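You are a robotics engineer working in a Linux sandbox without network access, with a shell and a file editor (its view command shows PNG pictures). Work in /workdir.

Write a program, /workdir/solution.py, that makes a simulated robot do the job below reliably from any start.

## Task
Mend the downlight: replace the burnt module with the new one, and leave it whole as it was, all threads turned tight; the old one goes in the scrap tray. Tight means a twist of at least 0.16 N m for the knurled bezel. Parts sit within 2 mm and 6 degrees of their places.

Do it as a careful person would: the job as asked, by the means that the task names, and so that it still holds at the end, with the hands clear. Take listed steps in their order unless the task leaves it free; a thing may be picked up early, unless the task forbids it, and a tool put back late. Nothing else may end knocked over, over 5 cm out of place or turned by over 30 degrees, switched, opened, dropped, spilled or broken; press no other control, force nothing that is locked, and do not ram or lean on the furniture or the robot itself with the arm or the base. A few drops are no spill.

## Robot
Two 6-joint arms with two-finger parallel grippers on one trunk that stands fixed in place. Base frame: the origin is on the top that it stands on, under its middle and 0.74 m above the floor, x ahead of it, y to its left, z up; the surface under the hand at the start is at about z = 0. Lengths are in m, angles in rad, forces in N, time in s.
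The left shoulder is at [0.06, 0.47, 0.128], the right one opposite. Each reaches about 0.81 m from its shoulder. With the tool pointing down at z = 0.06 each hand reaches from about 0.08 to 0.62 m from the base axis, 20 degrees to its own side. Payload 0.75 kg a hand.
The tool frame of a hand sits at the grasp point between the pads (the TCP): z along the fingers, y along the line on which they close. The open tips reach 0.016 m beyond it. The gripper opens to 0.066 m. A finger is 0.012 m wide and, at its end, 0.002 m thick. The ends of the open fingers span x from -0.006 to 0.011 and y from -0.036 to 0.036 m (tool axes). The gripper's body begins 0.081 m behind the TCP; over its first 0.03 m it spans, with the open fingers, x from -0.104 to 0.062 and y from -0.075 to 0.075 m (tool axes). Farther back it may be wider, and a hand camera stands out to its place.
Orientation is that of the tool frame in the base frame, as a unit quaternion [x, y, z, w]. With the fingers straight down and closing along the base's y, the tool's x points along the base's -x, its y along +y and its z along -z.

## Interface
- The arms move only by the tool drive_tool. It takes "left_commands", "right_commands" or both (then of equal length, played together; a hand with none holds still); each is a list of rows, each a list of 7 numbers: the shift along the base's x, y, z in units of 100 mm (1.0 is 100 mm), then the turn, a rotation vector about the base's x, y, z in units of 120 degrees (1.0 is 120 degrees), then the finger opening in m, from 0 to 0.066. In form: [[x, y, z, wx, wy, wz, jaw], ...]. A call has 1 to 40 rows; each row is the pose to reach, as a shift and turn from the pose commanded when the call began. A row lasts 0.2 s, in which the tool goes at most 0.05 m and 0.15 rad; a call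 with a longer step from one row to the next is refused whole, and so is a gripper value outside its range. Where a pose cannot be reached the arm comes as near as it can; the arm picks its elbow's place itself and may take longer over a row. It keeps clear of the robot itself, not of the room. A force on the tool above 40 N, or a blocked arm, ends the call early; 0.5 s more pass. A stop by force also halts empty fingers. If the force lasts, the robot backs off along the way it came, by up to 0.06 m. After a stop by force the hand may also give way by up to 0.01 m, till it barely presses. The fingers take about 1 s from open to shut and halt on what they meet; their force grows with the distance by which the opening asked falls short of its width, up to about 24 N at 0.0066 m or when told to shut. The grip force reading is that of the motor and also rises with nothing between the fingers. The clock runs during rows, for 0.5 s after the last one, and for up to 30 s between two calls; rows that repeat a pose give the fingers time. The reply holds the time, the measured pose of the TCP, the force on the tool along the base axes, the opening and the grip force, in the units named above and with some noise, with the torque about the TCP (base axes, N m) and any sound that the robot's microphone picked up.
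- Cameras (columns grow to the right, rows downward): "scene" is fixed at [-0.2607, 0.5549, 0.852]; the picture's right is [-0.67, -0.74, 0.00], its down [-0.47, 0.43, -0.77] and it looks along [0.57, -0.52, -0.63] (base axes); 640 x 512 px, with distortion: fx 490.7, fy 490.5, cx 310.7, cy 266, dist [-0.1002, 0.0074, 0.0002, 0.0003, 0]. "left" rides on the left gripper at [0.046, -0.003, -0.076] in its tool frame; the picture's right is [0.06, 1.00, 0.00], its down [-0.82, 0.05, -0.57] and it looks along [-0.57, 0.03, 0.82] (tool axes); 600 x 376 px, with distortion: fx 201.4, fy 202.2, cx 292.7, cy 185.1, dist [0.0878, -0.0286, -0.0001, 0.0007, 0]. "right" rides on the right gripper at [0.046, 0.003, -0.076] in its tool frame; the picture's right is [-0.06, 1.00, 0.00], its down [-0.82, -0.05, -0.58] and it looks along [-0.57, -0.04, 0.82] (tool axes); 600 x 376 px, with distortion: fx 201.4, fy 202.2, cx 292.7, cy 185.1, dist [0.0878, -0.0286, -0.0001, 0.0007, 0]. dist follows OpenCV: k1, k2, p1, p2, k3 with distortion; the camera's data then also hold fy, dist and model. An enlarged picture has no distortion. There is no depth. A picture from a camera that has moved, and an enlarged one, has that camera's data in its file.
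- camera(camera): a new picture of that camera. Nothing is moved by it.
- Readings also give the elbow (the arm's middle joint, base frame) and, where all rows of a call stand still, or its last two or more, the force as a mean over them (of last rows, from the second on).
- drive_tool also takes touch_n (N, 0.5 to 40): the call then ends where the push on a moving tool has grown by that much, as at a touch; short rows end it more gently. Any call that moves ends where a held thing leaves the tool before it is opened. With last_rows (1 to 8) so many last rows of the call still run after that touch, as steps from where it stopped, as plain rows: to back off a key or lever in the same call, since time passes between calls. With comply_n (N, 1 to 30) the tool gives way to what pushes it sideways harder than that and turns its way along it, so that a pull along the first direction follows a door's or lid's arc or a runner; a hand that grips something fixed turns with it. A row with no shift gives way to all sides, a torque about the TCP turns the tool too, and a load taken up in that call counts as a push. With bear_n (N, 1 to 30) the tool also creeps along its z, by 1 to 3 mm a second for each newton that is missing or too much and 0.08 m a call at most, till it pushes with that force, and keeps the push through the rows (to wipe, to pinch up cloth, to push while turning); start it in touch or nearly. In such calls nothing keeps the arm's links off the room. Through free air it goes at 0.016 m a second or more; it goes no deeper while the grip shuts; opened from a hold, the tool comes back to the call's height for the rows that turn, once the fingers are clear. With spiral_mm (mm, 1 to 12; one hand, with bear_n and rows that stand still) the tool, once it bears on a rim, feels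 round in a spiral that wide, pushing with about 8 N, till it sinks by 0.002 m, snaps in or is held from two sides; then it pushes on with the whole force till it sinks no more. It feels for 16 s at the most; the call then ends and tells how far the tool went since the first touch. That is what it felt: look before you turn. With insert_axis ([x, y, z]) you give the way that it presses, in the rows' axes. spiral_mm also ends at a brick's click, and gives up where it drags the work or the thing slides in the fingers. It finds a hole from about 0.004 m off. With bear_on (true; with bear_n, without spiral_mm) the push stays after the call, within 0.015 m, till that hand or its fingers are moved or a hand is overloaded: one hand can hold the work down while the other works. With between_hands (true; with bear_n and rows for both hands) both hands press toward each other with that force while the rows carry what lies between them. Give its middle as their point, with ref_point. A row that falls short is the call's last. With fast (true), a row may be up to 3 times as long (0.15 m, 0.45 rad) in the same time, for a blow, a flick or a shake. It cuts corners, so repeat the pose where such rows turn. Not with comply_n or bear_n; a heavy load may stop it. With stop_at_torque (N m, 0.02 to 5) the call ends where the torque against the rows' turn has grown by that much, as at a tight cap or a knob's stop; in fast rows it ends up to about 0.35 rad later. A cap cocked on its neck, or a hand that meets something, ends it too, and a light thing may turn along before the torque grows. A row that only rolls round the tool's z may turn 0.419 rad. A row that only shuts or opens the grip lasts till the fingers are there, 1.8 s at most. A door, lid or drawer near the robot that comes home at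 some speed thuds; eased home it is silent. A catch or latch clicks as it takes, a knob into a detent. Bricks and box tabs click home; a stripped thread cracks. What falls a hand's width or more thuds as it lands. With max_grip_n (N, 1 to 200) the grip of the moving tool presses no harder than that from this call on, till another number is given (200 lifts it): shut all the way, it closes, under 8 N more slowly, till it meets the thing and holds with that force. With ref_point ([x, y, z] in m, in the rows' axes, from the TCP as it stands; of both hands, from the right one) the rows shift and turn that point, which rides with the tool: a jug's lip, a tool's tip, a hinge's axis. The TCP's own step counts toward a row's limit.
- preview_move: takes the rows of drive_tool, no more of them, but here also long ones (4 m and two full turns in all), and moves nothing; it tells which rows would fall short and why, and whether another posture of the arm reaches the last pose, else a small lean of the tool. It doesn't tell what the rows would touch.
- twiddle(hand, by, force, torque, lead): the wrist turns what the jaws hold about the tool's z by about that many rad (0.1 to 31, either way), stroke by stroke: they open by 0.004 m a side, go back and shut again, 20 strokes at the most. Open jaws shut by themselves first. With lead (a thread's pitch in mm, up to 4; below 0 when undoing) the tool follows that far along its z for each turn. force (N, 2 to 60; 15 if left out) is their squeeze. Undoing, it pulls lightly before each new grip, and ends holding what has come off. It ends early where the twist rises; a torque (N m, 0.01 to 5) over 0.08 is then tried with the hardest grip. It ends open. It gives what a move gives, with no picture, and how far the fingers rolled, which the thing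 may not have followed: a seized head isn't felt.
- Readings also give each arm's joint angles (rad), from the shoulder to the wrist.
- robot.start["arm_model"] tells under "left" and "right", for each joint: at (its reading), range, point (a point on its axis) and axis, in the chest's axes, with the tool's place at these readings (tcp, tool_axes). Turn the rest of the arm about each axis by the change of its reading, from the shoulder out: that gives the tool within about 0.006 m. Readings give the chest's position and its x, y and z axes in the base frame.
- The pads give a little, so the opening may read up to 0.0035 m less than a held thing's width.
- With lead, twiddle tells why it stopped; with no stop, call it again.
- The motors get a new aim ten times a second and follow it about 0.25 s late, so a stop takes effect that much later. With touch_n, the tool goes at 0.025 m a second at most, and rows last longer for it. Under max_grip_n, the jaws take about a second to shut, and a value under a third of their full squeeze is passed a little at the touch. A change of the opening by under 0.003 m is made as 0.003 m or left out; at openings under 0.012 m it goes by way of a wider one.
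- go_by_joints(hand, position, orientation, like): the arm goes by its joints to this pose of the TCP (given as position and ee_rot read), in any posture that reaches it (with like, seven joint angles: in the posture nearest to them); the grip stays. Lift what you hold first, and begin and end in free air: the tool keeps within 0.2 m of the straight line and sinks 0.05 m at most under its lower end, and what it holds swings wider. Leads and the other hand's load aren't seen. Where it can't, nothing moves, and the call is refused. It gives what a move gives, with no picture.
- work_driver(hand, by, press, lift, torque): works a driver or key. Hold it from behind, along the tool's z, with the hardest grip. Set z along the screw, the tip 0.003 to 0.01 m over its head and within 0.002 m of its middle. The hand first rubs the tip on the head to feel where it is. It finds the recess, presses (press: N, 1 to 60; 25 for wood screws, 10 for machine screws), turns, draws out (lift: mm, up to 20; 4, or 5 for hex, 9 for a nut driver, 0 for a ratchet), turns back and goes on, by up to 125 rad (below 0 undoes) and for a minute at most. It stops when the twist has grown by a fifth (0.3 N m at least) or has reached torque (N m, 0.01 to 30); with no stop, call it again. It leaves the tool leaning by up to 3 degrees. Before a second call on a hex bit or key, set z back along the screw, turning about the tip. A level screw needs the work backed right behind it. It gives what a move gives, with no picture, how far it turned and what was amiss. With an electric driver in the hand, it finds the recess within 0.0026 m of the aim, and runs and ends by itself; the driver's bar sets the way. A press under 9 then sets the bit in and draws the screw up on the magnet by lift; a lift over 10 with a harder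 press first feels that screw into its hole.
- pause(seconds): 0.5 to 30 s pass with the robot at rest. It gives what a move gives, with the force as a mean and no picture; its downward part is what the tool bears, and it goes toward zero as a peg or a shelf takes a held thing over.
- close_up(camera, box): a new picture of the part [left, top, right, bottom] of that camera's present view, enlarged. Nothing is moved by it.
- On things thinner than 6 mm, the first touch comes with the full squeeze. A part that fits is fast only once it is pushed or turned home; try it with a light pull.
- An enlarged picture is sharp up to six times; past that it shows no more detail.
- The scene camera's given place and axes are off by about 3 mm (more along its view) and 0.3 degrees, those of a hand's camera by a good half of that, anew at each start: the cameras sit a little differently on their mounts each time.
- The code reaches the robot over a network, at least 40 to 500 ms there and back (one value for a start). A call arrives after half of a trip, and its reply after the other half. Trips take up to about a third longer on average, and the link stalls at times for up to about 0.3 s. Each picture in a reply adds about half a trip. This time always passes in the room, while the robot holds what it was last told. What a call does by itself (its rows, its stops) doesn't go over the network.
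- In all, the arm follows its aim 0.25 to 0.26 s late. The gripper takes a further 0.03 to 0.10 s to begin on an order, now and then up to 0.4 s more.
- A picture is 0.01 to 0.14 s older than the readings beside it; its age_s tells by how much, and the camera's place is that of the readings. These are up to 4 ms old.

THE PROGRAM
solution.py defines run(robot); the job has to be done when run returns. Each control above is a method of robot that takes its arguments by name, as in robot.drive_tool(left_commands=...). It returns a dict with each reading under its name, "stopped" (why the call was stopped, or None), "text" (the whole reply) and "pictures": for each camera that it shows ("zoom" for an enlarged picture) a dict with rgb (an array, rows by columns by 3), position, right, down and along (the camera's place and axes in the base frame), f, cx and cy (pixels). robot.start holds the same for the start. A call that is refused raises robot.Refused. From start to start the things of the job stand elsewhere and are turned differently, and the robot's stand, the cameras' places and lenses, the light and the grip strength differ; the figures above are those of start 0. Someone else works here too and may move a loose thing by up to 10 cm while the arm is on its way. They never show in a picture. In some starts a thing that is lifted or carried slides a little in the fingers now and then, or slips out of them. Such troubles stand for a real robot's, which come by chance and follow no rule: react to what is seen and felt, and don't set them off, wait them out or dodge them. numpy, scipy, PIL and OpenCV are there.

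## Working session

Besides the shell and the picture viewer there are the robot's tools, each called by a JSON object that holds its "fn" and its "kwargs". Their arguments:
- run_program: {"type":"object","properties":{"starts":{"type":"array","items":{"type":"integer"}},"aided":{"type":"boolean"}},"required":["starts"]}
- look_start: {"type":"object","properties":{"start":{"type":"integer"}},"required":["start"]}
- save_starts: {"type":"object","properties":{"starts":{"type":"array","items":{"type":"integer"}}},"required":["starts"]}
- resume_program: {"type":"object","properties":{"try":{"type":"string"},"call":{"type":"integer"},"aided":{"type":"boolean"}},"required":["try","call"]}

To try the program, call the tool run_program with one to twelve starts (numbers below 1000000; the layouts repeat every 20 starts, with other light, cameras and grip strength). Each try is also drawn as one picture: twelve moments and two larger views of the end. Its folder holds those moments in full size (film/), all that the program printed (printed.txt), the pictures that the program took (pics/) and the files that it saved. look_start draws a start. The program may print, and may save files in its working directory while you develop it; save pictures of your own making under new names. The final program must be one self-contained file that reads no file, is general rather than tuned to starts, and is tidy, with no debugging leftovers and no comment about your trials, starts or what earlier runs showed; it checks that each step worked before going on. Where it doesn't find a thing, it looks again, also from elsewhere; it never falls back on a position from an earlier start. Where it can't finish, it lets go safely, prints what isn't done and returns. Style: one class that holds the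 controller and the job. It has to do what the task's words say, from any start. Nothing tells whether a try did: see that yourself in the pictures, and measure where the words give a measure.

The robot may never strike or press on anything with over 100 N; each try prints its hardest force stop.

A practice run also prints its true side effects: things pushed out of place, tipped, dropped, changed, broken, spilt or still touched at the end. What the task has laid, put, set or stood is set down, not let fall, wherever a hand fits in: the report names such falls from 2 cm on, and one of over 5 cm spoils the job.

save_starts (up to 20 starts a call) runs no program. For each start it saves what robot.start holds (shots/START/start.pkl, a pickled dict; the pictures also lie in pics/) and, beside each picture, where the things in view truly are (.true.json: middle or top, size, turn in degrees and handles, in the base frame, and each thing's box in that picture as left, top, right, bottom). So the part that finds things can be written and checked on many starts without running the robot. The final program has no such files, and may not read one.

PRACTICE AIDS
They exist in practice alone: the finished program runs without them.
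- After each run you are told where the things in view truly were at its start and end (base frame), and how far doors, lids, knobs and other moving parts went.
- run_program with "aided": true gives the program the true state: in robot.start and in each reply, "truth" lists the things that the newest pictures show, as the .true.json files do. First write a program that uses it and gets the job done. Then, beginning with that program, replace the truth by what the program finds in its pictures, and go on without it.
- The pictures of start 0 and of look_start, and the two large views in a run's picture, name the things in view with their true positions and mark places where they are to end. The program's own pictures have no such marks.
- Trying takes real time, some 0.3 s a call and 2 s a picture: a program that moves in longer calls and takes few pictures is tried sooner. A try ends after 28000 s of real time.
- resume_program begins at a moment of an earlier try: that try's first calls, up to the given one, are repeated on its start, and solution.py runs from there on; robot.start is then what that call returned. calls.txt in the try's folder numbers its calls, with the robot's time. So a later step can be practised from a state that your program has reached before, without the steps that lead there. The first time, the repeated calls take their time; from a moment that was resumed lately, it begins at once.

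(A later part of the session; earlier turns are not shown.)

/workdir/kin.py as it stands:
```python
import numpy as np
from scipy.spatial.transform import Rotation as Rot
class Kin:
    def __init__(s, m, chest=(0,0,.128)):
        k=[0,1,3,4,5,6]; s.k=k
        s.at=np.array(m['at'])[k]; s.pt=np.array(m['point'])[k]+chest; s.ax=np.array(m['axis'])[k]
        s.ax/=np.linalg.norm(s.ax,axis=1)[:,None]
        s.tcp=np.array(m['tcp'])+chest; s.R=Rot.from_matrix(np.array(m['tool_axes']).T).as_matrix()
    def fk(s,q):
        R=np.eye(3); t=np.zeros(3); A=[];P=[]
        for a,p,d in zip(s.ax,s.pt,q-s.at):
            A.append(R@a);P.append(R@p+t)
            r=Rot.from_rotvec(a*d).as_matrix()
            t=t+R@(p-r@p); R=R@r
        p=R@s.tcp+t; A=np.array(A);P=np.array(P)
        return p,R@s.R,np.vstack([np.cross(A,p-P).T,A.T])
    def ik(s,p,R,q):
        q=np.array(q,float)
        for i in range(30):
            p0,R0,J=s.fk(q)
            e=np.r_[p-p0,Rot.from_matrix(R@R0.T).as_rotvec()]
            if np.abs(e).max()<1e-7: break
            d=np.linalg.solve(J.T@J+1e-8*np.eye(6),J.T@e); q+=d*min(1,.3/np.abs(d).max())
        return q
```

```bash
cd /workdir && cat vis.py ba.py
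```

```text
import numpy as np, cv2, json
from PIL import Image
from scipy.spatial.transform import Rotation as Rot
from scipy.optimize import least_squares
np.set_printoptions(precision=4, suppress=True, linewidth=160)
def load(path):
    c=json.load(open(path.replace('.png','.json'))); c={k:(np.array(v) if isinstance(v,list) else v) for k,v in c.items()}
    c['rgb']=np.array(Image.open(path).convert('RGB')); return c
def frame(p=(0,0,0), w=(0,0,0)):
    T=np.eye(4); T[:3,:3]=Rot.from_rotvec(w).as_matrix(); T[:3,3]=p; return T
def camT(c):
    T=np.eye(4); T[:3,:3]=Rot.from_matrix(np.c_[c['right'],c['down'],c['along']]).as_matrix(); T[:3,3]=c['position']; return T
inv=np.linalg.inv
def ap(T,P): return P@T[:3,:3].T+T[:3,3]
def pix(c,P):
    x,y=P[:,0]/P[:,2],P[:,1]/P[:,2]
    if 'dist' in c:
        k1,k2,p1,p2,k3 = c['dist']; r2 = x*x+y*y; g = 1+k1*r2+k2*r2**2+k3*r2**3
        x, y = x*g+2*p1*x*y+p2*(r2+2*x*x), y*g+p1*(r2+2*y*y)+2*p2*x*y
    return np.c_[c['f']*x+c['cx'], c.get('fy', c['f'])*y+c['cy']]
def circle(r,z,c=(0,0),n=120):
    a=np.arange(n)*2*np.pi/n; return np.c_[c[0]+r*np.cos(a),c[1]+r*np.sin(a),np.full(n,z)]
def box(lo,hi,n=30):
    out=[]
    for ax in range(3):
        o=[i for i in range(3) if i!=ax]
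        for s0 in (0,1):
            for s1 in (0,1):
                P=np.zeros((n,3)); P[:,ax]=np.linspace(lo[ax],hi[ax],n); P[:,o[0]]=(lo,hi)[s0][o[0]]; P[:,o[1]]=(lo,hi)[s1][o[1]]; out.append(P)
    return np.vstack(out)
def draw(c,T,P,scale=2,col=(255,0,255),im=None):
    if im is None: im=cv2.resize(c['rgb'],None,fx=scale,fy=scale,interpolation=cv2.INTER_CUBIC)
    for u in pix(c,ap(T,P)):
        u=(u+.5)*scale-.5
        if np.all(np.abs(u)<5000): cv2.circle(im,(int(round(u[0])),int(round(u[1]))),0,col,-1)
    return im

def ramp(x,a,b): return np.clip((x-a)/(b-a),0,1)
TABLE=np.array([88.,134.,100.])
def gains(rgb):
    I=cv2.blur(rgb.astype(np.float32),(3,3)); r,g,b=I[...,0],I[...,1],I[...,2]
    m=(g>1.2*r)&(g>1.12*b)&(g>50)
    return TABLE/np.median(I[m],axis=0)
class Pic:
    def __init__(s,c,gain=None):
        s.c=c; s.T=camT(c); s.gain=gains(c['rgb']) if gain is None else gain
        s.I=cv2.GaussianBlur(c['rgb'].astype(np.float32),(0,0),.7)*s.gain.astype(np.float32)
        r,g,b=cv2.split(s.I); l=(r+g+b)/3; n=l+15
        green=ramp((g-np.maximum(r,b))/n,.08,.17)*ramp(l,35,50)
        blue=ramp((b-np.maximum(r,g))/n,.15,.35)*ramp(b,40,60)
        dark=ramp(l,70,50)*(1-green)*(1-blue)
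        yellow=ramp((np.minimum(r,g)-b)/n,.25,.45)
        red=ramp((r-g)/n,.4,.7)
        pale=(1-green)*(1-blue)*(1-dark)*(1-yellow)*(1-red)
        s.cls=dict(green=green,blue=blue,dark=dark,yellow=yellow,red=red,pale=pale)
        s.lum=l
    def mask(s,name):
        if name not in s.cls: s.cls[name]=np.minimum(1,sum(s.cls[k] for k in name.split('|')))
        return s.cls[name]
def unit(v): return v/np.linalg.norm(v,axis=-1,keepdims=True)
def box_outline(eye,lo,hi,rho=0,gap=.002):
    lo=np.array(lo)+rho; hi=np.array(hi)-rho; P=[];N=[]
    for ax in range(3):
        a,b=[i for i in range(3) if i!=ax]
        for sa in (-1,1):
            for sb in (-1,1):
                pa,pb=(hi if sa>0 else lo)[a],(hi if sb>0 else lo)[b]
                if (sa*(eye[a]-pa)>rho)==(sb*(eye[b]-pb)>rho): continue
                t=np.arange(lo[ax]+gap,hi[ax]-gap/2,gap); p=np.zeros((len(t),3)); p[:,ax]=t;p[:,a]=pa;p[:,b]=pb
                n=unit(np.cross(np.eye(3)[ax],p-eye)); n*=np.sign(n[:,a]*sa+n[:,b]*sb)[:,None]
                P.append(p+rho*n);N.append(n)
    return np.vstack(P),np.vstack(N)
def rim(eye,r,z,part='all',c=(0,0),n=90):
    a=np.arange(n)*2*np.pi/n; o=np.c_[np.cos(a),np.sin(a),0*a]; p=o*r+[c[0],c[1],z]
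    N=unit(np.cross(np.c_[-o[:,1],o[:,0],0*a],p-eye)); N*=np.sign((N*o).sum(1))[:,None]
    f=((eye-p)*o).sum(1)
    k={'all':f==f,'near':f>0,'far':f<0}[part]
    return p[k],N[k]
def flanks(eye,r,z0,z1,gap=.0015):
    d=np.hypot(*eye[:2]); z=np.arange(z0+gap,z1,gap)
    if d<r*1.1: return np.zeros((0,3)),np.zeros((0,3))
    a=np.repeat(np.arctan2(eye[1],eye[0])+np.array([-1,1])*np.arccos(r/d),len(z)); o=np.c_[np.cos(a),np.sin(a),0*a]
    return o*r+np.outer(np.tile(z,2),[0,0,1]),o
def hid_cyl(P,eye,r,z0,z1):
    D=eye-P; dz=np.where(np.abs(D[:,2])<1e-9,1e-9,D[:,2])
    t=np.sort(np.c_[(z0-P[:,2])/dz,(z1-P[:,2])/dz],1); t0=np.maximum(t[:,0],0); t1=np.minimum(t[:,1],1)
    tc=np.clip(-(P[:,:2]*D[:,:2]).sum(1)/((D[:,:2]**2).sum(1)+1e-12),t0,np.maximum(t0,t1))
    return (t1>t0)&(np.linalg.norm(P[:,:2]+tc[:,None]*D[:,:2],axis=1)<r)
def hid_box(P,eye,lo,hi):
    D=eye-P+1e-12; a=(np.array(lo)-P)/D; b=(np.array(hi)-P)/D
    return np.maximum(np.minimum(a,b).max(1),0)<np.minimum(np.maximum(a,b).min(1),1)
def sample(img,u):
    return cv2.remap(img,u[...,0].astype(np.float32),u[...,1].astype(np.float32),cv2.INTER_LINEAR,borderMode=cv2.BORDER_REPLICATE)
def find_edges(pic,T,edges,reach,side=2):
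    """edges: list of (P,N,inside,outside); T: object->camera. returns P,u(found),n,weight,total"""
    out=[]; H,W=pic.lum.shape; s=np.arange(-reach-side,reach+side+1.)
    for P,N,a,b in edges:
        if not len(P): continue
        Pc=ap(T,P); ok=Pc[:,2]>.02; P,N,Pc=P[ok],N[ok],Pc[ok]
        if not len(P): continue
        u=pix(pic.c,Pc); t=pix(pic.c,ap(T,P+1e-4*np.cross(N,unit(P-inv(T)[:3,3]))))-u; n=unit(t[:,::-1]*[1,-1])
        n*=np.sign((n*(pix(pic.c,ap(T,P+1e-4*N))-u)).sum(1))[:,None]
        ok=(u[:,0]>4)&(u[:,1]>4)&(u[:,0]<W-5)&(u[:,1]<H-5)
        P,u,n=P[ok],u[ok],n[ok]
        if not len(P): continue
        U=u[:,None]+s[None,:,None]*n[:,None]
        C=sample(pic.I,U); G=np.zeros(C.shape[:2]); G[:,1:-1]=np.linalg.norm(C[:,2:]-C[:,:-2],axis=2)
        A=sample(pic.mask(a),U); B=sample(pic.mask(b),U)
        g=G[:,side:-side]; gl=G[:,side-1:-side-1]; gr=G[:,side+1:G.shape[1]-side+1]
        m=A[:,:-2*side]*B[:,2*side:]
        sc=(g>=gl)&(g>=gr); sc=sc*m*np.sqrt(g)*ramp(g,6,14)*np.exp(-.5*(s[side:-side]/reach)**2)
        k=sc.argmax(1); i=np.arange(len(k))
        d=k-reach+.5*(gl[i,k]-gr[i,k])/np.minimum(gl[i,k]+gr[i,k]-2*g[i,k],-1e-6)
        w=(sc[i,k]>0)*m[i,k]*ramp(g[i,k],6,20)
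        out.append((P,u+np.clip(d,-reach,reach)[:,None]*n,n,w))
    return [np.concatenate(x) for x in zip(*out)]
def fit(pic,T,model,reaches=(12,6,3,3),sig=(.01,.1),dbg=None):
    T0=T.copy(); x=np.zeros(6); sd=np.repeat(sig,3) if len(sig)==2 else np.array(sig)
    at=lambda x:T0@frame(x[:3],x[3:])
    for reach in reaches:
        T=at(x); P,u,n,w=find_edges(pic,T,model(inv(T)[:3,3]),reach)
        res=lambda x:((pix(pic.c,ap(at(x),P))-u)*n).sum(1)
        for sc in np.geomspace(reach/2,max(.5,reach/8),4):
            r=res(x); J=np.stack([(res(x+1e-6*e)-r)/1e-6 for e in np.eye(6)],1)
            W=w/(1+(r/sc)**2)**2/max(1,sc)**2
            Hs=J.T@(W[:,None]*J)+np.diag(sd**-2.)
            x=x-np.linalg.solve(Hs,J.T@(W*r)+x/sd**2)
    r=res(x); good=(np.abs(r)<1.2)&(w>.3)
    if dbg is not None: dbg.update(P=P,u=u,n=n,w=w,r=r,good=good,cov=inv(Hs))
    return at(x),good.sum(),len(good)
def shift(pic,T,model,reach):
    H,W=pic.lum.shape; g=np.arange(-reach,reach+1); acc=np.zeros((len(g),len(g)))
    for P,N,a,b in model(inv(T)[:3,3]):
        if not len(P): continue
        u=pix(pic.c,ap(T,P)); n=unit(pix(pic.c,ap(T,P+1e-4*N))-u)
        A=np.pad(pic.mask(a),2*reach+8);B=np.pad(pic.mask(b),2*reach+8)
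        for ui,ni in zip(u,n):
            if not(-reach<ui[0]<W+reach and -reach<ui[1]<H+reach): continue
            i=np.round(ui-3*ni).astype(int)+reach+8;o=np.round(ui+3*ni).astype(int)+reach+8
            acc+=A[i[1]:i[1]+len(g),i[0]:i[0]+len(g)]*B[o[1]:o[1]+len(g),o[0]:o[0]+len(g)]
    j,i=np.unravel_index(cv2.GaussianBlur(acc,(0,0),1).argmax(),acc.shape)
    T=T.copy(); T[:2,3]+=np.array([g[i],g[j]])*T[2,3]/pic.c['f']; return T
def show(pic,dbg,T,scale=2):
    im=cv2.resize(pic.c['rgb'],None,fx=scale,fy=scale,interpolation=cv2.INTER_CUBIC)
    for u,g in zip(pix(pic.c,ap(T,dbg['P'])),dbg['good']):
        u=(u+.5)*scale-.5; cv2.circle(im,(int(round(u[0])),int(round(u[1]))),1,(0,255,0) if g else (255,0,255),-1)
    return im
G=dict(px=.045,py=.070,pz=.008,bx=.022,by0=.0271,by1=.0501,bz=.0307,rho=.0015,br=.0284,btop=.0994,ba=.0185)
def jig(eye,G=G,top=.1,bezel=True):
    E=[]; blocks=[((-G['bx'],a,G['pz']-G['rho']),(G['bx'],b,G['bz'])) for a,b in ((G['by0'],G['by1']),(-G['by1'],-G['by0']))]
    P,N=box_outline(eye,(-G['px'],-G['py'],0),(G['px'],G['py'],G['pz']))
    k=~hid_cyl(P,eye,.031,0,top+.002)
    for lo,hi in blocks: k&=~hid_box(P,eye,np.array(lo)-.002,np.array(hi)+.002)
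    E.append((P[k],N[k],'pale','green'))
    for lo,hi in blocks:
        P,N=box_outline(eye,lo,hi,G['rho']); k=~hid_cyl(P,eye,.031,0,top+.002)&(P[:,2]>G['pz']+.003)
        E.append((P[k],N[k],'blue','pale|green'))
    if bezel:
        E.append((*rim(eye,G['br'],G['btop'],'far'),'dark','pale|green|blue'))
        E.append((*rim(eye,G['ba'],G['btop'],'near'),'pale','dark'))
    return E
from vis import *
from scipy.spatial import cKDTree
def proj_set(pic,T,P,N):
    u=pix(pic.c,ap(T,P)); t=pix(pic.c,ap(T,P+1e-4*np.cross(N,unit(P-inv(T)[:3,3]))))-u; n=unit(t[:,::-1]*[1,-1])
    n*=np.sign((n*(pix(pic.c,ap(T,P+1e-4*N))-u)).sum(1))[:,None]; return u,n
def bundle(items,G,free,reaches=(8,5,3,3),prior=None,verbose=True):
    """items: list of [pic,T,model(eye,G), (sig_t,sig_r)]"""
    G=dict(G); G0=dict(G); nf=len(free)
    T0=[it[1].copy() for it in items]; X=np.zeros((len(items),6))
    for reach in reaches:
        obs=[]
        for it,T,x in zip(items,T0,X):
            T=T@frame(x[:3],x[3:]); o=[]
            for e in it[2](inv(T)[:3,3],G):
                r=find_edges(it[0],T,[e],reach) if len(e[0]) else []
                o.append((r[1][r[3]>.3],r[3][r[3]>.3]) if r else (np.zeros((0,2)),np.zeros(0)))
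            obs.append(o)
        def res(i,x,G):
            T=T0[i]@frame(x[:3],x[3:]); out=[]
            for e,(uf,w) in zip(items[i][2](inv(T)[:3,3],G),obs[i]):
                if not len(uf): continue
                if not len(e[0]): out.append(np.full(len(uf),50.)); continue
                u,n=proj_set(items[i][0],T,e[0],e[1]); j=cKDTree(u).query(uf)[1]
                out.append(((u[j]-uf)*n[j]).sum(1))
            return np.concatenate(out)
        for sc in np.geomspace(reach/2,max(.5,reach/6),3):
            n=nf+6*len(items); H=np.zeros((n,n)); b=np.zeros(n)
            for i,it in enumerate(items):
                r=res(i,X[i],G); w=np.concatenate([o[1] for o in obs[i]])
                J=np.stack([(res(i,X[i],{**G,k:G[k]+1e-7})-r)/1e-7 for k in free]+[(res(i,X[i]+1e-7*e,G)-r)/1e-7 for e in np.eye(6)],1)
                w=w*(np.abs(J).max(1)<1e5)
                W=w/(1+(r/sc)**2)**2; idx=np.r_[np.arange(nf),nf+6*i+np.arange(6)]
                H[np.ix_(idx,idx)]+=J.T@(W[:,None]*J); b[idx]+=J.T@(W*r)
                sd=np.repeat(it[3],3) if len(it[3])==2 else np.array(it[3]); k=idx[nf:]; H[k,k]+=sd**-2.; b[k]+=X[i]/sd**2
            for j,k in enumerate(free): H[j,j]+=1/.002**2; b[j]+=(G[k]-G0[k])/.002**2
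            d=-np.linalg.solve(H,b)
            for j,k in enumerate(free): G[k]+=d[j]
            X+=d[nf:].reshape(-1,6)
    sd=np.sqrt(np.diag(inv(H)))
    if verbose: print({k:f'{G[k]*1e3:.2f}+-{sd[j]*1e3:.2f}' for j,k in enumerate(free)})
    for i,it in enumerate(items):
        it[1]=T0[i]@frame(X[i][:3],X[i][3:]); r=res(i,X[i],G)
        if verbose: print(f'{(np.abs(r)<1.2).sum()}/{len(r)}:{r[np.abs(r)<1.2].std():.2f}',end=' ')
    if verbose: print()
    return G
```

```bash
cd /workdir && cat ctl.py ctl2.py mont.py; ls runs; cat shots/0/*.true.json | head -120; ls shots/0 shots/0/pics
```

```text
class Y(X):
    def __init__(s,robot):
        super().__init__(robot)
        am=robot.start.get('arm_model') or AM
        s.K={h:Kin(am[h]) for h in ('left','right')}
        s.dp={h:np.zeros(3) for h in s.K}; s.dR={h:np.eye(3) for h in s.K}
    def readT(s,h):
        p,R=s.pose(h); T=np.eye(4); T[:3,:3]=R; T[:3,3]=p; return T
    def trueT(s,h):
        T=s.readT(h); T[:3,3]+=s.dp[h]; T[:3,:3]=s.dR[h]@T[:3,:3]; return T
    def err(s,h,p,R):
        T=s.trueT(h); return np.array(p)-T[:3,3], Rot.from_matrix(R@T[:3,:3].T).as_rotvec()
    def fix(s,h,J,model=jig,box=(170,0,430,163),reach=60,tag=''):
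        p=Pic(s.zoom(h,box,tag)); M=inv(s.readT(h))@p.T
        T=inv(s.trueT(h)@M)@J; T=shift(p,T,model,reach); T,g,n=fit(p,T,model)
        W=J@inv(T)@inv(M); R=s.readT(h)
        s.dp[h]=W[:3,3]-R[:3,3]; s.dR[h]=W[:3,:3]@R[:3,:3].T
        print('fix',g,n,(s.dp[h]*1e3).round(1),np.degrees(Rot.from_matrix(s.dR[h]).as_rotvec()).round(2))
    def land(s,h,p,R,tol=.0007,n=8):
        K=s.K[h]; A=.7*np.array([.018,-.030,-.022,.018,.022,.025])
        for i in range(n):
            d,w=s.err(h,p,R)
            if np.linalg.norm(d[:2])<tol and abs(d[2])<.002 and np.linalg.norm(w)<.012: break
            g=1 if np.linalg.norm(d)>.002 else .6; d=d*g; w=w*g
            q=np.array(s.st[h+'_joint angles'])[K.k]; p0,R0,_=K.fk(q); rows=[]
            for dq in (A,A,0*A):
                p1,R1,_=K.fk(q+dq)
                rows.append([float(v) for v in np.r_[(p1-p0+d)*10,(Rot.from_rotvec(w)*Rot.from_matrix(R1@R0.T)).as_rotvec()/np.radians(120),s.jaw[h]]])
            s.call('drive_tool',**{h+'_commands':rows})
        d,w=s.err(h,p,R); print('land',i,(d*1e3).round(1),np.degrees(w).round(1))
    def say(s,h,t=''):
        T=s.trueT(h); print(t,'p',(T[:3,3]*1e3).round(1),'tilt',np.degrees(T[:2,2]).round(1),'yaw',np.degrees(np.arctan2(-T[1,0],-T[0,0])).round(1),'F',s.st[h+'_contact_force'],'M',s.st[h+'_ft_torque'],'w',s.st[h+'_grip_width'],s.st[h+'_grasp_force'],s.st['stopped'])
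    def extra(s,r): print('   >>',[l for l in r['text'].split('\n') if not l.startswith(('left_','right_','chest','clock'))])
    def scene(s,P,half=.07,tag=''):
        c=s.sc; u=project(c,P)[0]; k=half*c['f']/np.linalg.norm(P-c['position'])
        return s.zoom('scene',[u[0]-k*1.25,u[1]-k,u[0]+k*1.25,u[1]+k],tag)
class Z(Y):
    HOLD=np.array([.0025,.004,.002,.003,.003,.006])
    def __init__(s,robot):
        super().__init__(robot)
        if 'right_joint angles' not in s.st: s.call('pause',seconds=.5)
        s.aim={h:s.q(h) for h in s.K}
        s.fr={h:np.c_[np.zeros(6),[.006,.011,.008,.002,.002,.007]] for h in s.K}
        s.P={h:np.tile(np.diag([.01**2,.003**2]),(6,1,1)) for h in s.K}
    def q(s,h): return np.array(s.st[h+'_joint angles'])[s.K[h].k]
    def solve(s,h,p,R,q0=None):
        K=s.K[h]; q=s.q(h); p0,R0,_=K.fk(q); d,w=s.err(h,p,R)
        Rr=s.readT(h)[:3,:3]; Rg=s.dR[h].T@R
        return K.ik(p0+d,Rg@Rr.T@R0,q if q0 is None else q0)
    def play(s,h,Q,learn=True,**k):
        K=s.K[h]; q0=s.q(h); c=s.aim[h].copy(); p0,R0,_=K.fk(c); b,dl=s.fr[h].T
        at=q0.copy(); sg=np.zeros(6); rows=[]
        for i,q in enumerate(Q):
            mv=(np.abs(q-at)>s.HOLD)|((q-at)*sg>0)
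            sg=np.where(mv,np.sign(q-at),sg); at=np.where(mv,q,at); c=np.where(mv,q+b+sg*dl,c)
            p,R,_=K.fk(c); rows.append([float(v) for v in np.r_[(p-p0)*10,Rot.from_matrix(R@R0.T).as_rotvec()/np.radians(120),s.jaw[h]]])
        r=s.call('drive_tool',**{h+'_commands':rows},**k); q=s.q(h); s.aim[h]=c
        s.log[-1]=('drive_tool',(c,q,sg,at))+s.log[-1][2:]
        if r['stopped']: s.aim[h]=q+b+sg*dl; s.P[h][:,0,0]+=.01**2
        elif learn:
            s.P[h][:,0,0]+=.0007**2+(.02*np.linalg.norm(q-q0))**2; s.P[h][:,1,1]+=(.003*np.linalg.norm(q-q0))**2
            for j in np.nonzero(sg)[0]:
                H=np.array([1,sg[j]]); P=s.P[h][j]; g=P@H/(H@P@H+.002**2)
                s.fr[h][j]+=g*(c[j]-q[j]-H@s.fr[h][j]); s.P[h][j]=P-np.outer(g,H@P)
            s.aim[h]=s.aim[h]-s.fr[h][:,0]; s.fr[h][:,0]=0
        return r
    def line(s,h,p,R,step=.03,**k):
        T=s.trueT(h); d,w=s.err(h,p,R); n=max(1,int(np.ceil(max(np.linalg.norm(d)/step,np.linalg.norm(w)/.1))))
        Q=[];q=None
        for f in np.arange(1,n+1)/n:
            q=s.solve(h,T[:3,3]+f*d,Rot.from_rotvec(w*f).as_matrix()@T[:3,:3],q); Q.append(q)
        return s.play(h,Q,**k)
    def land(s,h,p,R,tol=.0005,n=10):
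        A=np.array([.008,-.008,-.012,.010,.014,.012])
        for i in range(n):
            d,w=s.err(h,p,R)
            if i and np.linalg.norm(d[:2])<tol and abs(d[2])<.002 and np.linalg.norm(w)<.012: break
            q=s.solve(h,p,R); s.play(h,[q+A,q+A,q])
        d,w=s.err(h,p,R); print('land',i,(d*1e3).round(1),np.degrees(w).round(1))
import sys
from PIL import Image, ImageDraw
out=sys.argv[1]; cols=int(sys.argv[2]); sc=float(sys.argv[3]); fs=sys.argv[4:]
ims=[Image.open(f).convert('RGB') for f in fs]
w=int(max(i.width for i in ims)*sc);h=int(max(i.height for i in ims)*sc)
M=Image.new('RGB',(w*cols,h*((len(ims)+cols-1)//cols)))
for k,(i,f) in enumerate(zip(ims,fs)):
    i=i.resize((int(i.width*sc),int(i.height*sc)),Image.LANCZOS); ImageDraw.Draw(i).text((3,3),f.split('/')[-1],fill=(255,0,255))
    M.paste(i,((k%cols)*w,(k//cols)*h))
M.save(out)
002_start0
003_start0
004_start0
005_start0
006_start0
007_start0
008_start0
009_start0
010_start0
011_start2
012_start2
shots/0:
pics
start.pkl

shots/0/pics:
000_left.json
000_left.png
000_left.true.json
000_right.json
000_right.png
000_right.true.json
000_scene.json
000_scene.png
000_scene.true.jsoncat: 'shots/0/*.true.json': No such file or directory
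```

View /workdir/start0/pics/000_scene.png

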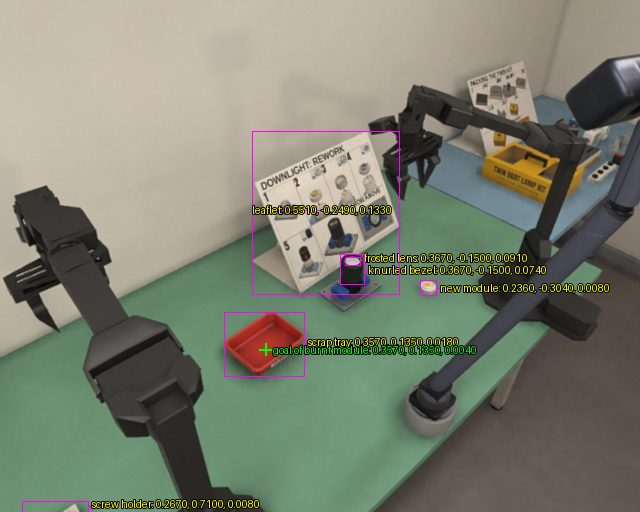

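```bash
cd /workdir && cat shots/0/pics/000_scene.true.json; cat e8.py an4.py e5.py e6.py; ls mine; ls runs/008_start0 runs/008_start0/pics runs/009_start0/pics runs/007_start0/pics
```

```text
{"time_s": 0.0, "things": [{"name": "new module", "centre": [0.236, -0.304, 0.008], "size": [0.041, 0.041, 0.015], "yaw": 68.0, "tilt": 0, "foot_top_z": [0.0, 0.015], "box": [420, 280, 436, 295]}, {"name": "frosted lens", "centre": [0.367, -0.15, 0.091], "size": [0.045, 0.045, 0.013], "yaw": -90.0, "tilt": 0, "foot_top_z": [0.084, 0.097], "box": [345, 257, 360, 265]}, {"name": "knurled bezel", "centre": [0.367, -0.15, 0.074], "size": [0.057, 0.057, 0.052], "yaw": -90.0, "tilt": 0, "foot_top_z": [0.049, 0.1], "box": [340, 254, 364, 284]}, {"name": "scrap tray", "top": [0.357, 0.135, 0.004], "size": [0.118, 0.088], "yaw": -87.0}, {"name": "leaflet", "centre": [0.551, -0.249, 0.133], "size": [0.42, 0.193, 0.265], "yaw": -87.0, "tilt": 0, "foot_top_z": [0.0, 0.265], "box": [252, 131, 399, 294]}, {"name": "screw holder", "centre": [0.267, 0.71, 0.008], "size": [0.19, 0.04, 0.016], "yaw": -90.0, "tilt": 0, "foot_top_z": [0.0, 0.016], "box": [22, 501, 88, 541]}, {"name": "scrap tray", "centre": [0.357, 0.135, 0.018], "size": [0.15, 0.12, 0.035], "yaw": -87.0, "tilt": 0, "foot_top_z": [0.0, 0.035], "box": [224, 312, 304, 376]}]}def run(robot):
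    x = Z(robot); h='right'; K=x.K[h]
    try:
      for P in (np.array([.3,-.15,.12]),np.array([.367,0,.13])):
        R=down(0); x.line(h,P,R); x.land(h,P,R,n=2)
        r=robot.preview_move(right_commands=[[0,0,.05,0,0,0,.066]]); print(r['text'])
        def cyc(name,D,n=6):
            q=x.q(h); p0,R0,_=K.fk(q); rows=[]
            for d in D:
                if len(d)==6: p1,R1,_=K.fk(q+d); rows.append([float(v) for v in np.r_[(p1-p0)*10,Rot.from_matrix(R1@R0.T).as_rotvec()/np.radians(120),.066]])
                else: rows.append([float(v) for v in np.r_[np.array(d)*10,0,0,0,.066]])
            ps=[];qs=[]
            for i in range(n):
                x.call('drive_tool',right_commands=rows); ps.append(x.pose(h)[0]); qs.append(x.q(h))
            print(name,'p',((np.array(ps)-ps[-1])*1e3).round(1).tolist(),'q ptp',(np.ptp(qs[1:],axis=0)*1e3).round())
        A=np.array([.02,-.03,-.028,.014,.018,.026])
        cyc('A',[A,A,0*A]); cyc('A slow',[A,A,.6*A,.3*A,0*A]); cyc('A hold',[A,A,0*A,0*A,0*A]); cyc('z',[(0,0,.015),(0,0,.015),(0,0,0)])
        for ax in (0,1,2):
            o=[]; 
            for i in range(3): x.rel(h,-np.eye(3)[ax]*.004)
            p0=x.pose(h)[0]
            for i in range(12):
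                x.rel(h,-np.eye(3)[ax]*.0005); o.append((x.q(h)*1e3).round().astype(int))
            print('stair',ax,(np.array(o)-o[0]).T.tolist(),((x.pose(h)[0]-p0)*1e3).round(1))
            x.rel(h,np.eye(3)[ax]*.018)
    finally: x.save()
import pickle,sys,numpy as np
from kin import *
np.set_printoptions(precision=1,suppress=True,linewidth=200)
log=pickle.load(open('runs/012_start2/log.pkl','rb'))
pp=0;o=[]
for i,(n,tag,k,r) in enumerate(log):
    p=np.array(r['right_position']); rows=k['right_commands']
    if len(rows)==1 and abs(np.abs(rows[0][:3]).max()-.005)<1e-9: o.append(((p-pp)*1e3).round(1).tolist())
    elif o: print(o); o=[]
    pp=p
log=pickle.load(open('runs/005_start0/log.pkl','rb'))
rows={}
for n,tag,k,r in log:
    if n!='drive_tool' : continue
    p=np.array(r['right_position'])
    if not isinstance(tag,str): rows.setdefault(np.abs(tag).argmax(),[]).append(float((np.linalg.norm(p-pp)*1e3).round(1)))
    pp=p
for j in rows: print(j,rows[j])
def run(robot):
    x = Y(robot); h='right'; x.sc=SC
    Jp = np.array([0.367,-0.15,0]); J=frame(Jp)
    x.dp[h]=np.array([2.3,-3.4,-.3])/1e3; x.dR[h]=Rot.from_rotvec(np.radians([-2.88,.35,.42])).as_matrix()
    x.call('pause',seconds=.5); x.jaw[h]=.066
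    try:
        x.rel(h,[0,0,.055],step=.015); x.say(h)
        x.go(h, Jp+[0,0,.13], down(0)); x.land(h, Jp+[0,0,.13], down(0)); x.fix(h,J,lambda e:jig(e,bezel=False,top=.105)); x.land(h, Jp+[0,0,.13], down(0))
        x.go(h, Jp+[0,0,.093], down(0), step=.01); x.say(h,'down')
        r=x.rel(h,jaw=0.0); x.say(h,'shut'); x.extra(r)
        for i in range(18):
            r=x.rel(h,[0,0,.004],touch_n=15); x.say(h,'up'); 
            if i%3==2: x.scene(Jp+[0,0,.08]); x.pic(h)
            if r['stopped']: x.extra(r); break
    finally: x.save()
def run(robot):
    x = Y(robot); h='right'; x.sc=SC
    Jp = np.array([0.367,-0.15,0]); J=frame(Jp)
    x.dp[h]=np.array([2.3,-3.4,-.3])/1e3; x.dR[h]=Rot.from_rotvec(np.radians([-2.88,.35,.42])).as_matrix()
    x.call('pause',seconds=.5); x.jaw[h]=0
    try:
        x.rel(h,[0,0,.025],step=.01); x.say(h); x.scene(Jp+[0,0,.09],.05); x.zoom(h,[200,60,400,250])
        B=np.array([.25,-.15,0])
        x.go(h, B+[0,0,.17], down(0))
        # show the underside to the scene camera
        a=np.array([-.5,.7,.1]); a/=np.linalg.norm(a); Rt=Rot.from_rotvec(np.cross([0,0,-1],a)/np.linalg.norm(np.cross([0,0,-1],a))*np.arccos(-a[2])).as_matrix()@down(0)
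        x.go(h, B+[0,.05,.2], Rt); T=x.trueT(h); x.scene(T[:3,3]+T[:3,2]*.02,.05)
        x.go(h, B+[0,0,.12], down(0),it=2)
        x.go(h, B+[0,0,.06], down(0)); x.land(h, B+[0,0,.055], down(0),tol=.002)
        r=x.rel(h,[0,0,-.03],touch_n=4,step=.003); x.say(h,'touch'); x.extra(r)
        x.rel(h,jaw=.066); x.say(h,'open'); x.rel(h,[0,0,.06],step=.015); x.pic(h); x.zoom(h,[200,40,400,200]); x.scene(B+[0,0,.025],.045)
        x.rel(h,[0,0,.04]); 
        x.go(h, Jp+[0,0,.14], down(0),it=2); x.zoom(h,[170,0,430,163]); x.zoom(h,[240,70,360,170]); x.scene(Jp+[0,0,.07],.045)
    finally: x.save()
f0.png
f1.png
f2.png
f3.png
f4.png
f5.png
f6.png
f7.png
m.png
m2.png
sc0.png
sc1.png
sc2.png
sc3.png
sc4.png
runs/007_start0/pics:
000_left.json
000_left.png
000_right.json
000_right.png
000_scene.json
000_scene.png
003_zoom.json
003_zoom.png
009_zoom.json
009_zoom.png
011_right.json
011_right.png
012_zoom.json
012_zoom.png
015_right.json
015_right.png
016_zoom.json
016_zoom.png
017_zoom.json
017_zoom.png
020_zoom.json
020_zoom.png
021_right.json
021_right.png
024_zoom.json
024_zoom.png
025_right.json
025_right.png
028_zoom.json
028_zoom.png
029_right.json
029_right.png
032_zoom.json
032_zoom.png
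033_right.json
033_right.png
036_zoom.json
036_zoom.png
037_right.json
037_right.png
040_zoom.json
040_zoom.png
041_right.json
041_right.png
044_zoom.json
044_zoom.png
045_right.json
045_right.png
048_zoom.json
048_zoom.png
049_right.json
049_right.png

runs/008_start0:
calls.txt
film
film.png
log.pkl
pics
printed.txt
solution.py

runs/008_start0/pics:
034_right.json
034_right.png
041_zoom.json
041_zoom.png
048_zoom.json
048_zoom.png
049_right.json
049_right.png
053_zoom.json
053_zoom.png
054_right.json
054_right.png
058_zoom.json
058_zoom.png
059_right.json
059_right.png
063_zoom.json
063_zoom.png
064_right.json
064_right.png
069_zoom.json
069_zoom.png
070_right.json
070_right.png
074_zoom.json
074_zoom.png
075_right.json
075_right.png

runs/009_start0/pics:
078_zoom.json
078_zoom.png
079_zoom.json
079_zoom.png
083_zoom.json
083_zoom.png
093_right.json
093_right.png
094_zoom.json
094_zoom.png
095_zoom.json
095_zoom.png
099_zoom.json
099_zoom.png
100_zoom.json
100_zoom.png
101_zoom.json
101_zoom.png
```

```bash
cd /workdir && python mont.py mine/m.png 3 0.8 runs/009_start0/pics/{078,079,083,094,095,099,100,101}_zoom.png runs/009_start0/pics/093_right.png; cat runs/012_start2/printed.txt; cat runs/007_start0/calls.txt | cut -c1-200 | head -40
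```

```text
land 1 [-0.8  0.9  1. ] [ 0.  -0.1  0.1]
every row is in reach
A p [[-0.4, -0.8, -0.8], [-0.7, -0.2, -0.4], [0.1, -1.4, -0.1], [0.3, 0.1, 0.9], [1.7, -1.3, -0.7], [0.0, 0.0, 0.0]] q ptp [7. 4. 7. 3. 5. 9.]
A slow p [[0.1, 0.4, -1.7], [1.1, -0.2, -1.9], [-0.3, 0.3, -1.3], [0.9, 0.1, -0.4], [-0.6, 0.3, -0.8], [0.0, 0.0, 0.0]] q ptp [4. 6. 4. 4. 2. 4.]
A hold p [[1.1, -1.1, -1.5], [0.9, 0.7, -0.2], [-0.7, 0.4, -1.3], [-0.6, 0.2, -2.0], [-0.2, -0.7, -0.7], [0.0, 0.0, 0.0]] q ptp [6. 4. 9. 5. 5. 7.]
z p [[-1.9, -0.7, -0.4], [-1.2, -0.7, 0.4], [-0.8, -1.0, 0.4], [-1.2, -1.0, -0.5], [0.1, 0.2, -0.2], [0.0, 0.0, 0.0]] q ptp [1. 5. 7. 0. 5. 0.]
stair 0 [[0, 2, 2, 2, 2, 2, 2, 2, 3, 3, 3, 5], [0, -2, -2, -3, -5, -7, -8, -8, -8, -8, -10, -10], [0, 2, 2, 7, 9, 12, 12, 12, 12, 14, 14, 14], [0, 0, -2, -2, -2, -2, -2, -2, -4, -4, -4, -4], [0, -3, -3, -5, -7, -9, -9, -9, -9, -9, -9, -9], [0, 2, 2, 4, 4, 6, 6, 6, 9, 9, 11, 13]] [-3.  -1.8  0.2]
stair 1 [[0, 0, 0, -2, -2, -2, -3, -3, -3, -5, -5, -7], [0, -1, -1, -3, -5, -5, -7, -12, -12, -14, -14, -14], [0, 2, 2, 5, 5, 7, 7, 12, 12, 16, 16, 18], [0, 0, 0, 0, 0, 0, 0, 0, 0, 0, 0, 0], [0, 0, 0, 0, 0, 0, 0, 0, 0, -2, -2, -3], [0, 0, 0, -2, -2, -2, -4, -4, -4, -6, -6, -7]] [-0.5 -5.9  0.8]
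stair 2 [[0, 0, 0, 2, 2, 2, 2, 2, 2, 2, 2, 2], [0, 0, 4, 6, 6, 6, 7, 9, 9, 11, 11, 11], [0, 0, 2, 2, 2, 2, 2, 2, 5, 5, 5, 5], [0, 0, 0, 0, 0, 0, 0, 0, 0, 2, 2, 2], [0, 0, -2, -4, -4, -6, -7, -9, -12, -12, -12, -16], [0, 0, 0, 0, 0, 0, 0, 0, 0, 0, 0, 0]] [ 0.5  1.1 -6.4]
land 1 [ 1.2 -1.  -2.7] [ 0.   0.5 -0.1]
every row is in reach
A p [[0.6, 0.3, -4.6], [-0.1, -0.5, -1.2], [-1.2, -0.7, -4.5], [0.7, -2.3, -4.7], [0.4, -0.8, 0.5], [0.0, 0.0, 0.0]] q ptp [ 6. 23. 59.  3. 37.  3.]
A slow p [[-0.4, 0.5, 0.5], [-0.3, 0.3, 1.2], [0.8, 0.3, 1.5], [0.3, 0.2, 4.5], [-0.2, 1.1, 4.1], [0.0, 0.0, 0.0]] q ptp [ 2. 13. 28.  2. 19.  4.]
A hold p [[0.9, 0.3, -2.0], [1.2, 0.2, -0.7], [1.8, -1.5, -6.2], [-0.7, -1.0, -9.2], [-0.1, -0.2, -0.9], [0.0, 0.0, 0.0]] q ptp [ 5. 17. 40.  5. 19.  5.]
z p [[-0.9, -0.3, 1.8], [-0.4, 0.1, 0.8], [-0.2, 0.3, 1.2], [-0.4, -0.1, 0.6], [0.1, 0.3, 0.1], [0.0, 0.0, 0.0]] q ptp [ 2.  7. 12.  0.  3.  2.]
stair 0 [[0, 0, 0, 1, 3, 5, 5, 5, 5, 7, 7, 7], [0, -5, -5, -7, -7, -7, -12, -12, -19, -25, -25, -25], [0, 8, 12, 12, 12, 12, 22, 22, 34, 40, 41, 41], [0, -1, -1, -1, -1, -1, -1, -1, -1, -1, -1, -1], [0, -5, -5, -3, -3, -5, -9, -10, -16, -17, -17, -17], [0, 1, 1, 3, 3, 5, 5, 5, 7, 8, 8, 8]] [-6.4 -0.4  0.7]
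stair 1 [[0, -2, -2, -2, -4, -4, -4, -4, -6, -6, -6, -6], [0, -3, -9, -12, -16, -16, -17, -21, -24, -26, -28, -30], [0, 7, 16, 21, 27, 27, 30, 34, 41, 46, 51, 53], [0, 0, 0, 0, 0, 0, 0, 0, 0, 0, 0, 0], [0, -3, -7, -10, -12, -12, -12, -14, -16, -19, -21, -21], [0, -2, -2, -2, -3, -3, -3, -3, -5, -5, -5, -5]] [-0.1 -5.5  0.4]
stair 2 [[0, 0, 0, 0, 0, 0, 0, 0, 0, 0, 0, 0], [0, 0, -2, -2, -2, -2, -2, -2, -2, -2, -4, -4], [0, 0, 0, 0, 0, 6, 11, 11, 27, 28, 28, 28], [0, 0, 0, 0, 0, 0, 0, 0, 0, 0, 0, 0], [0, -2, -4, -4, -4, -9, -11, -11, -23, -23, -23, -23], [0, 0, 2, 2, 2, 2, 2, 2, 2, 2, 2, 2]] [-0.2 -0.1 -6.9]
1 2.2 s drive_tool
2 3.0 s drive_tool
3 3.1 s close_up
4 4.0 s drive_tool
5 5.2 s drive_tool
6 6.4 s drive_tool
7 7.6 s drive_tool
8 7.7 s close_up
9 9.3 s drive_tool
10 9.4 s camera
11 9.5 s close_up
12 11.1 s drive_tool
13 11.2 s camera
14 11.3 s close_up
15 11.4 s close_up
16 77.2 s twiddle
17 77.3 s close_up
18 77.5 s camera
19 130.0 s twiddle
20 130.1 s close_up
21 130.2 s camera
22 167.9 s twiddle
23 168.0 s close_up
24 168.1 s camera
25 204.5 s twiddle
26 204.6 s close_up
27 204.8 s camera
28 241.6 s twiddle
29 241.7 s close_up
30 241.9 s camera
31 278.2 s twiddle
32 278.3 s close_up
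33 278.4 s camera
34 315.5 s twiddle
35 315.6 s close_up
36 315.7 s camera
37 352.3 s twiddle
38 352.4 s close_up
39 352.5 s camera
```

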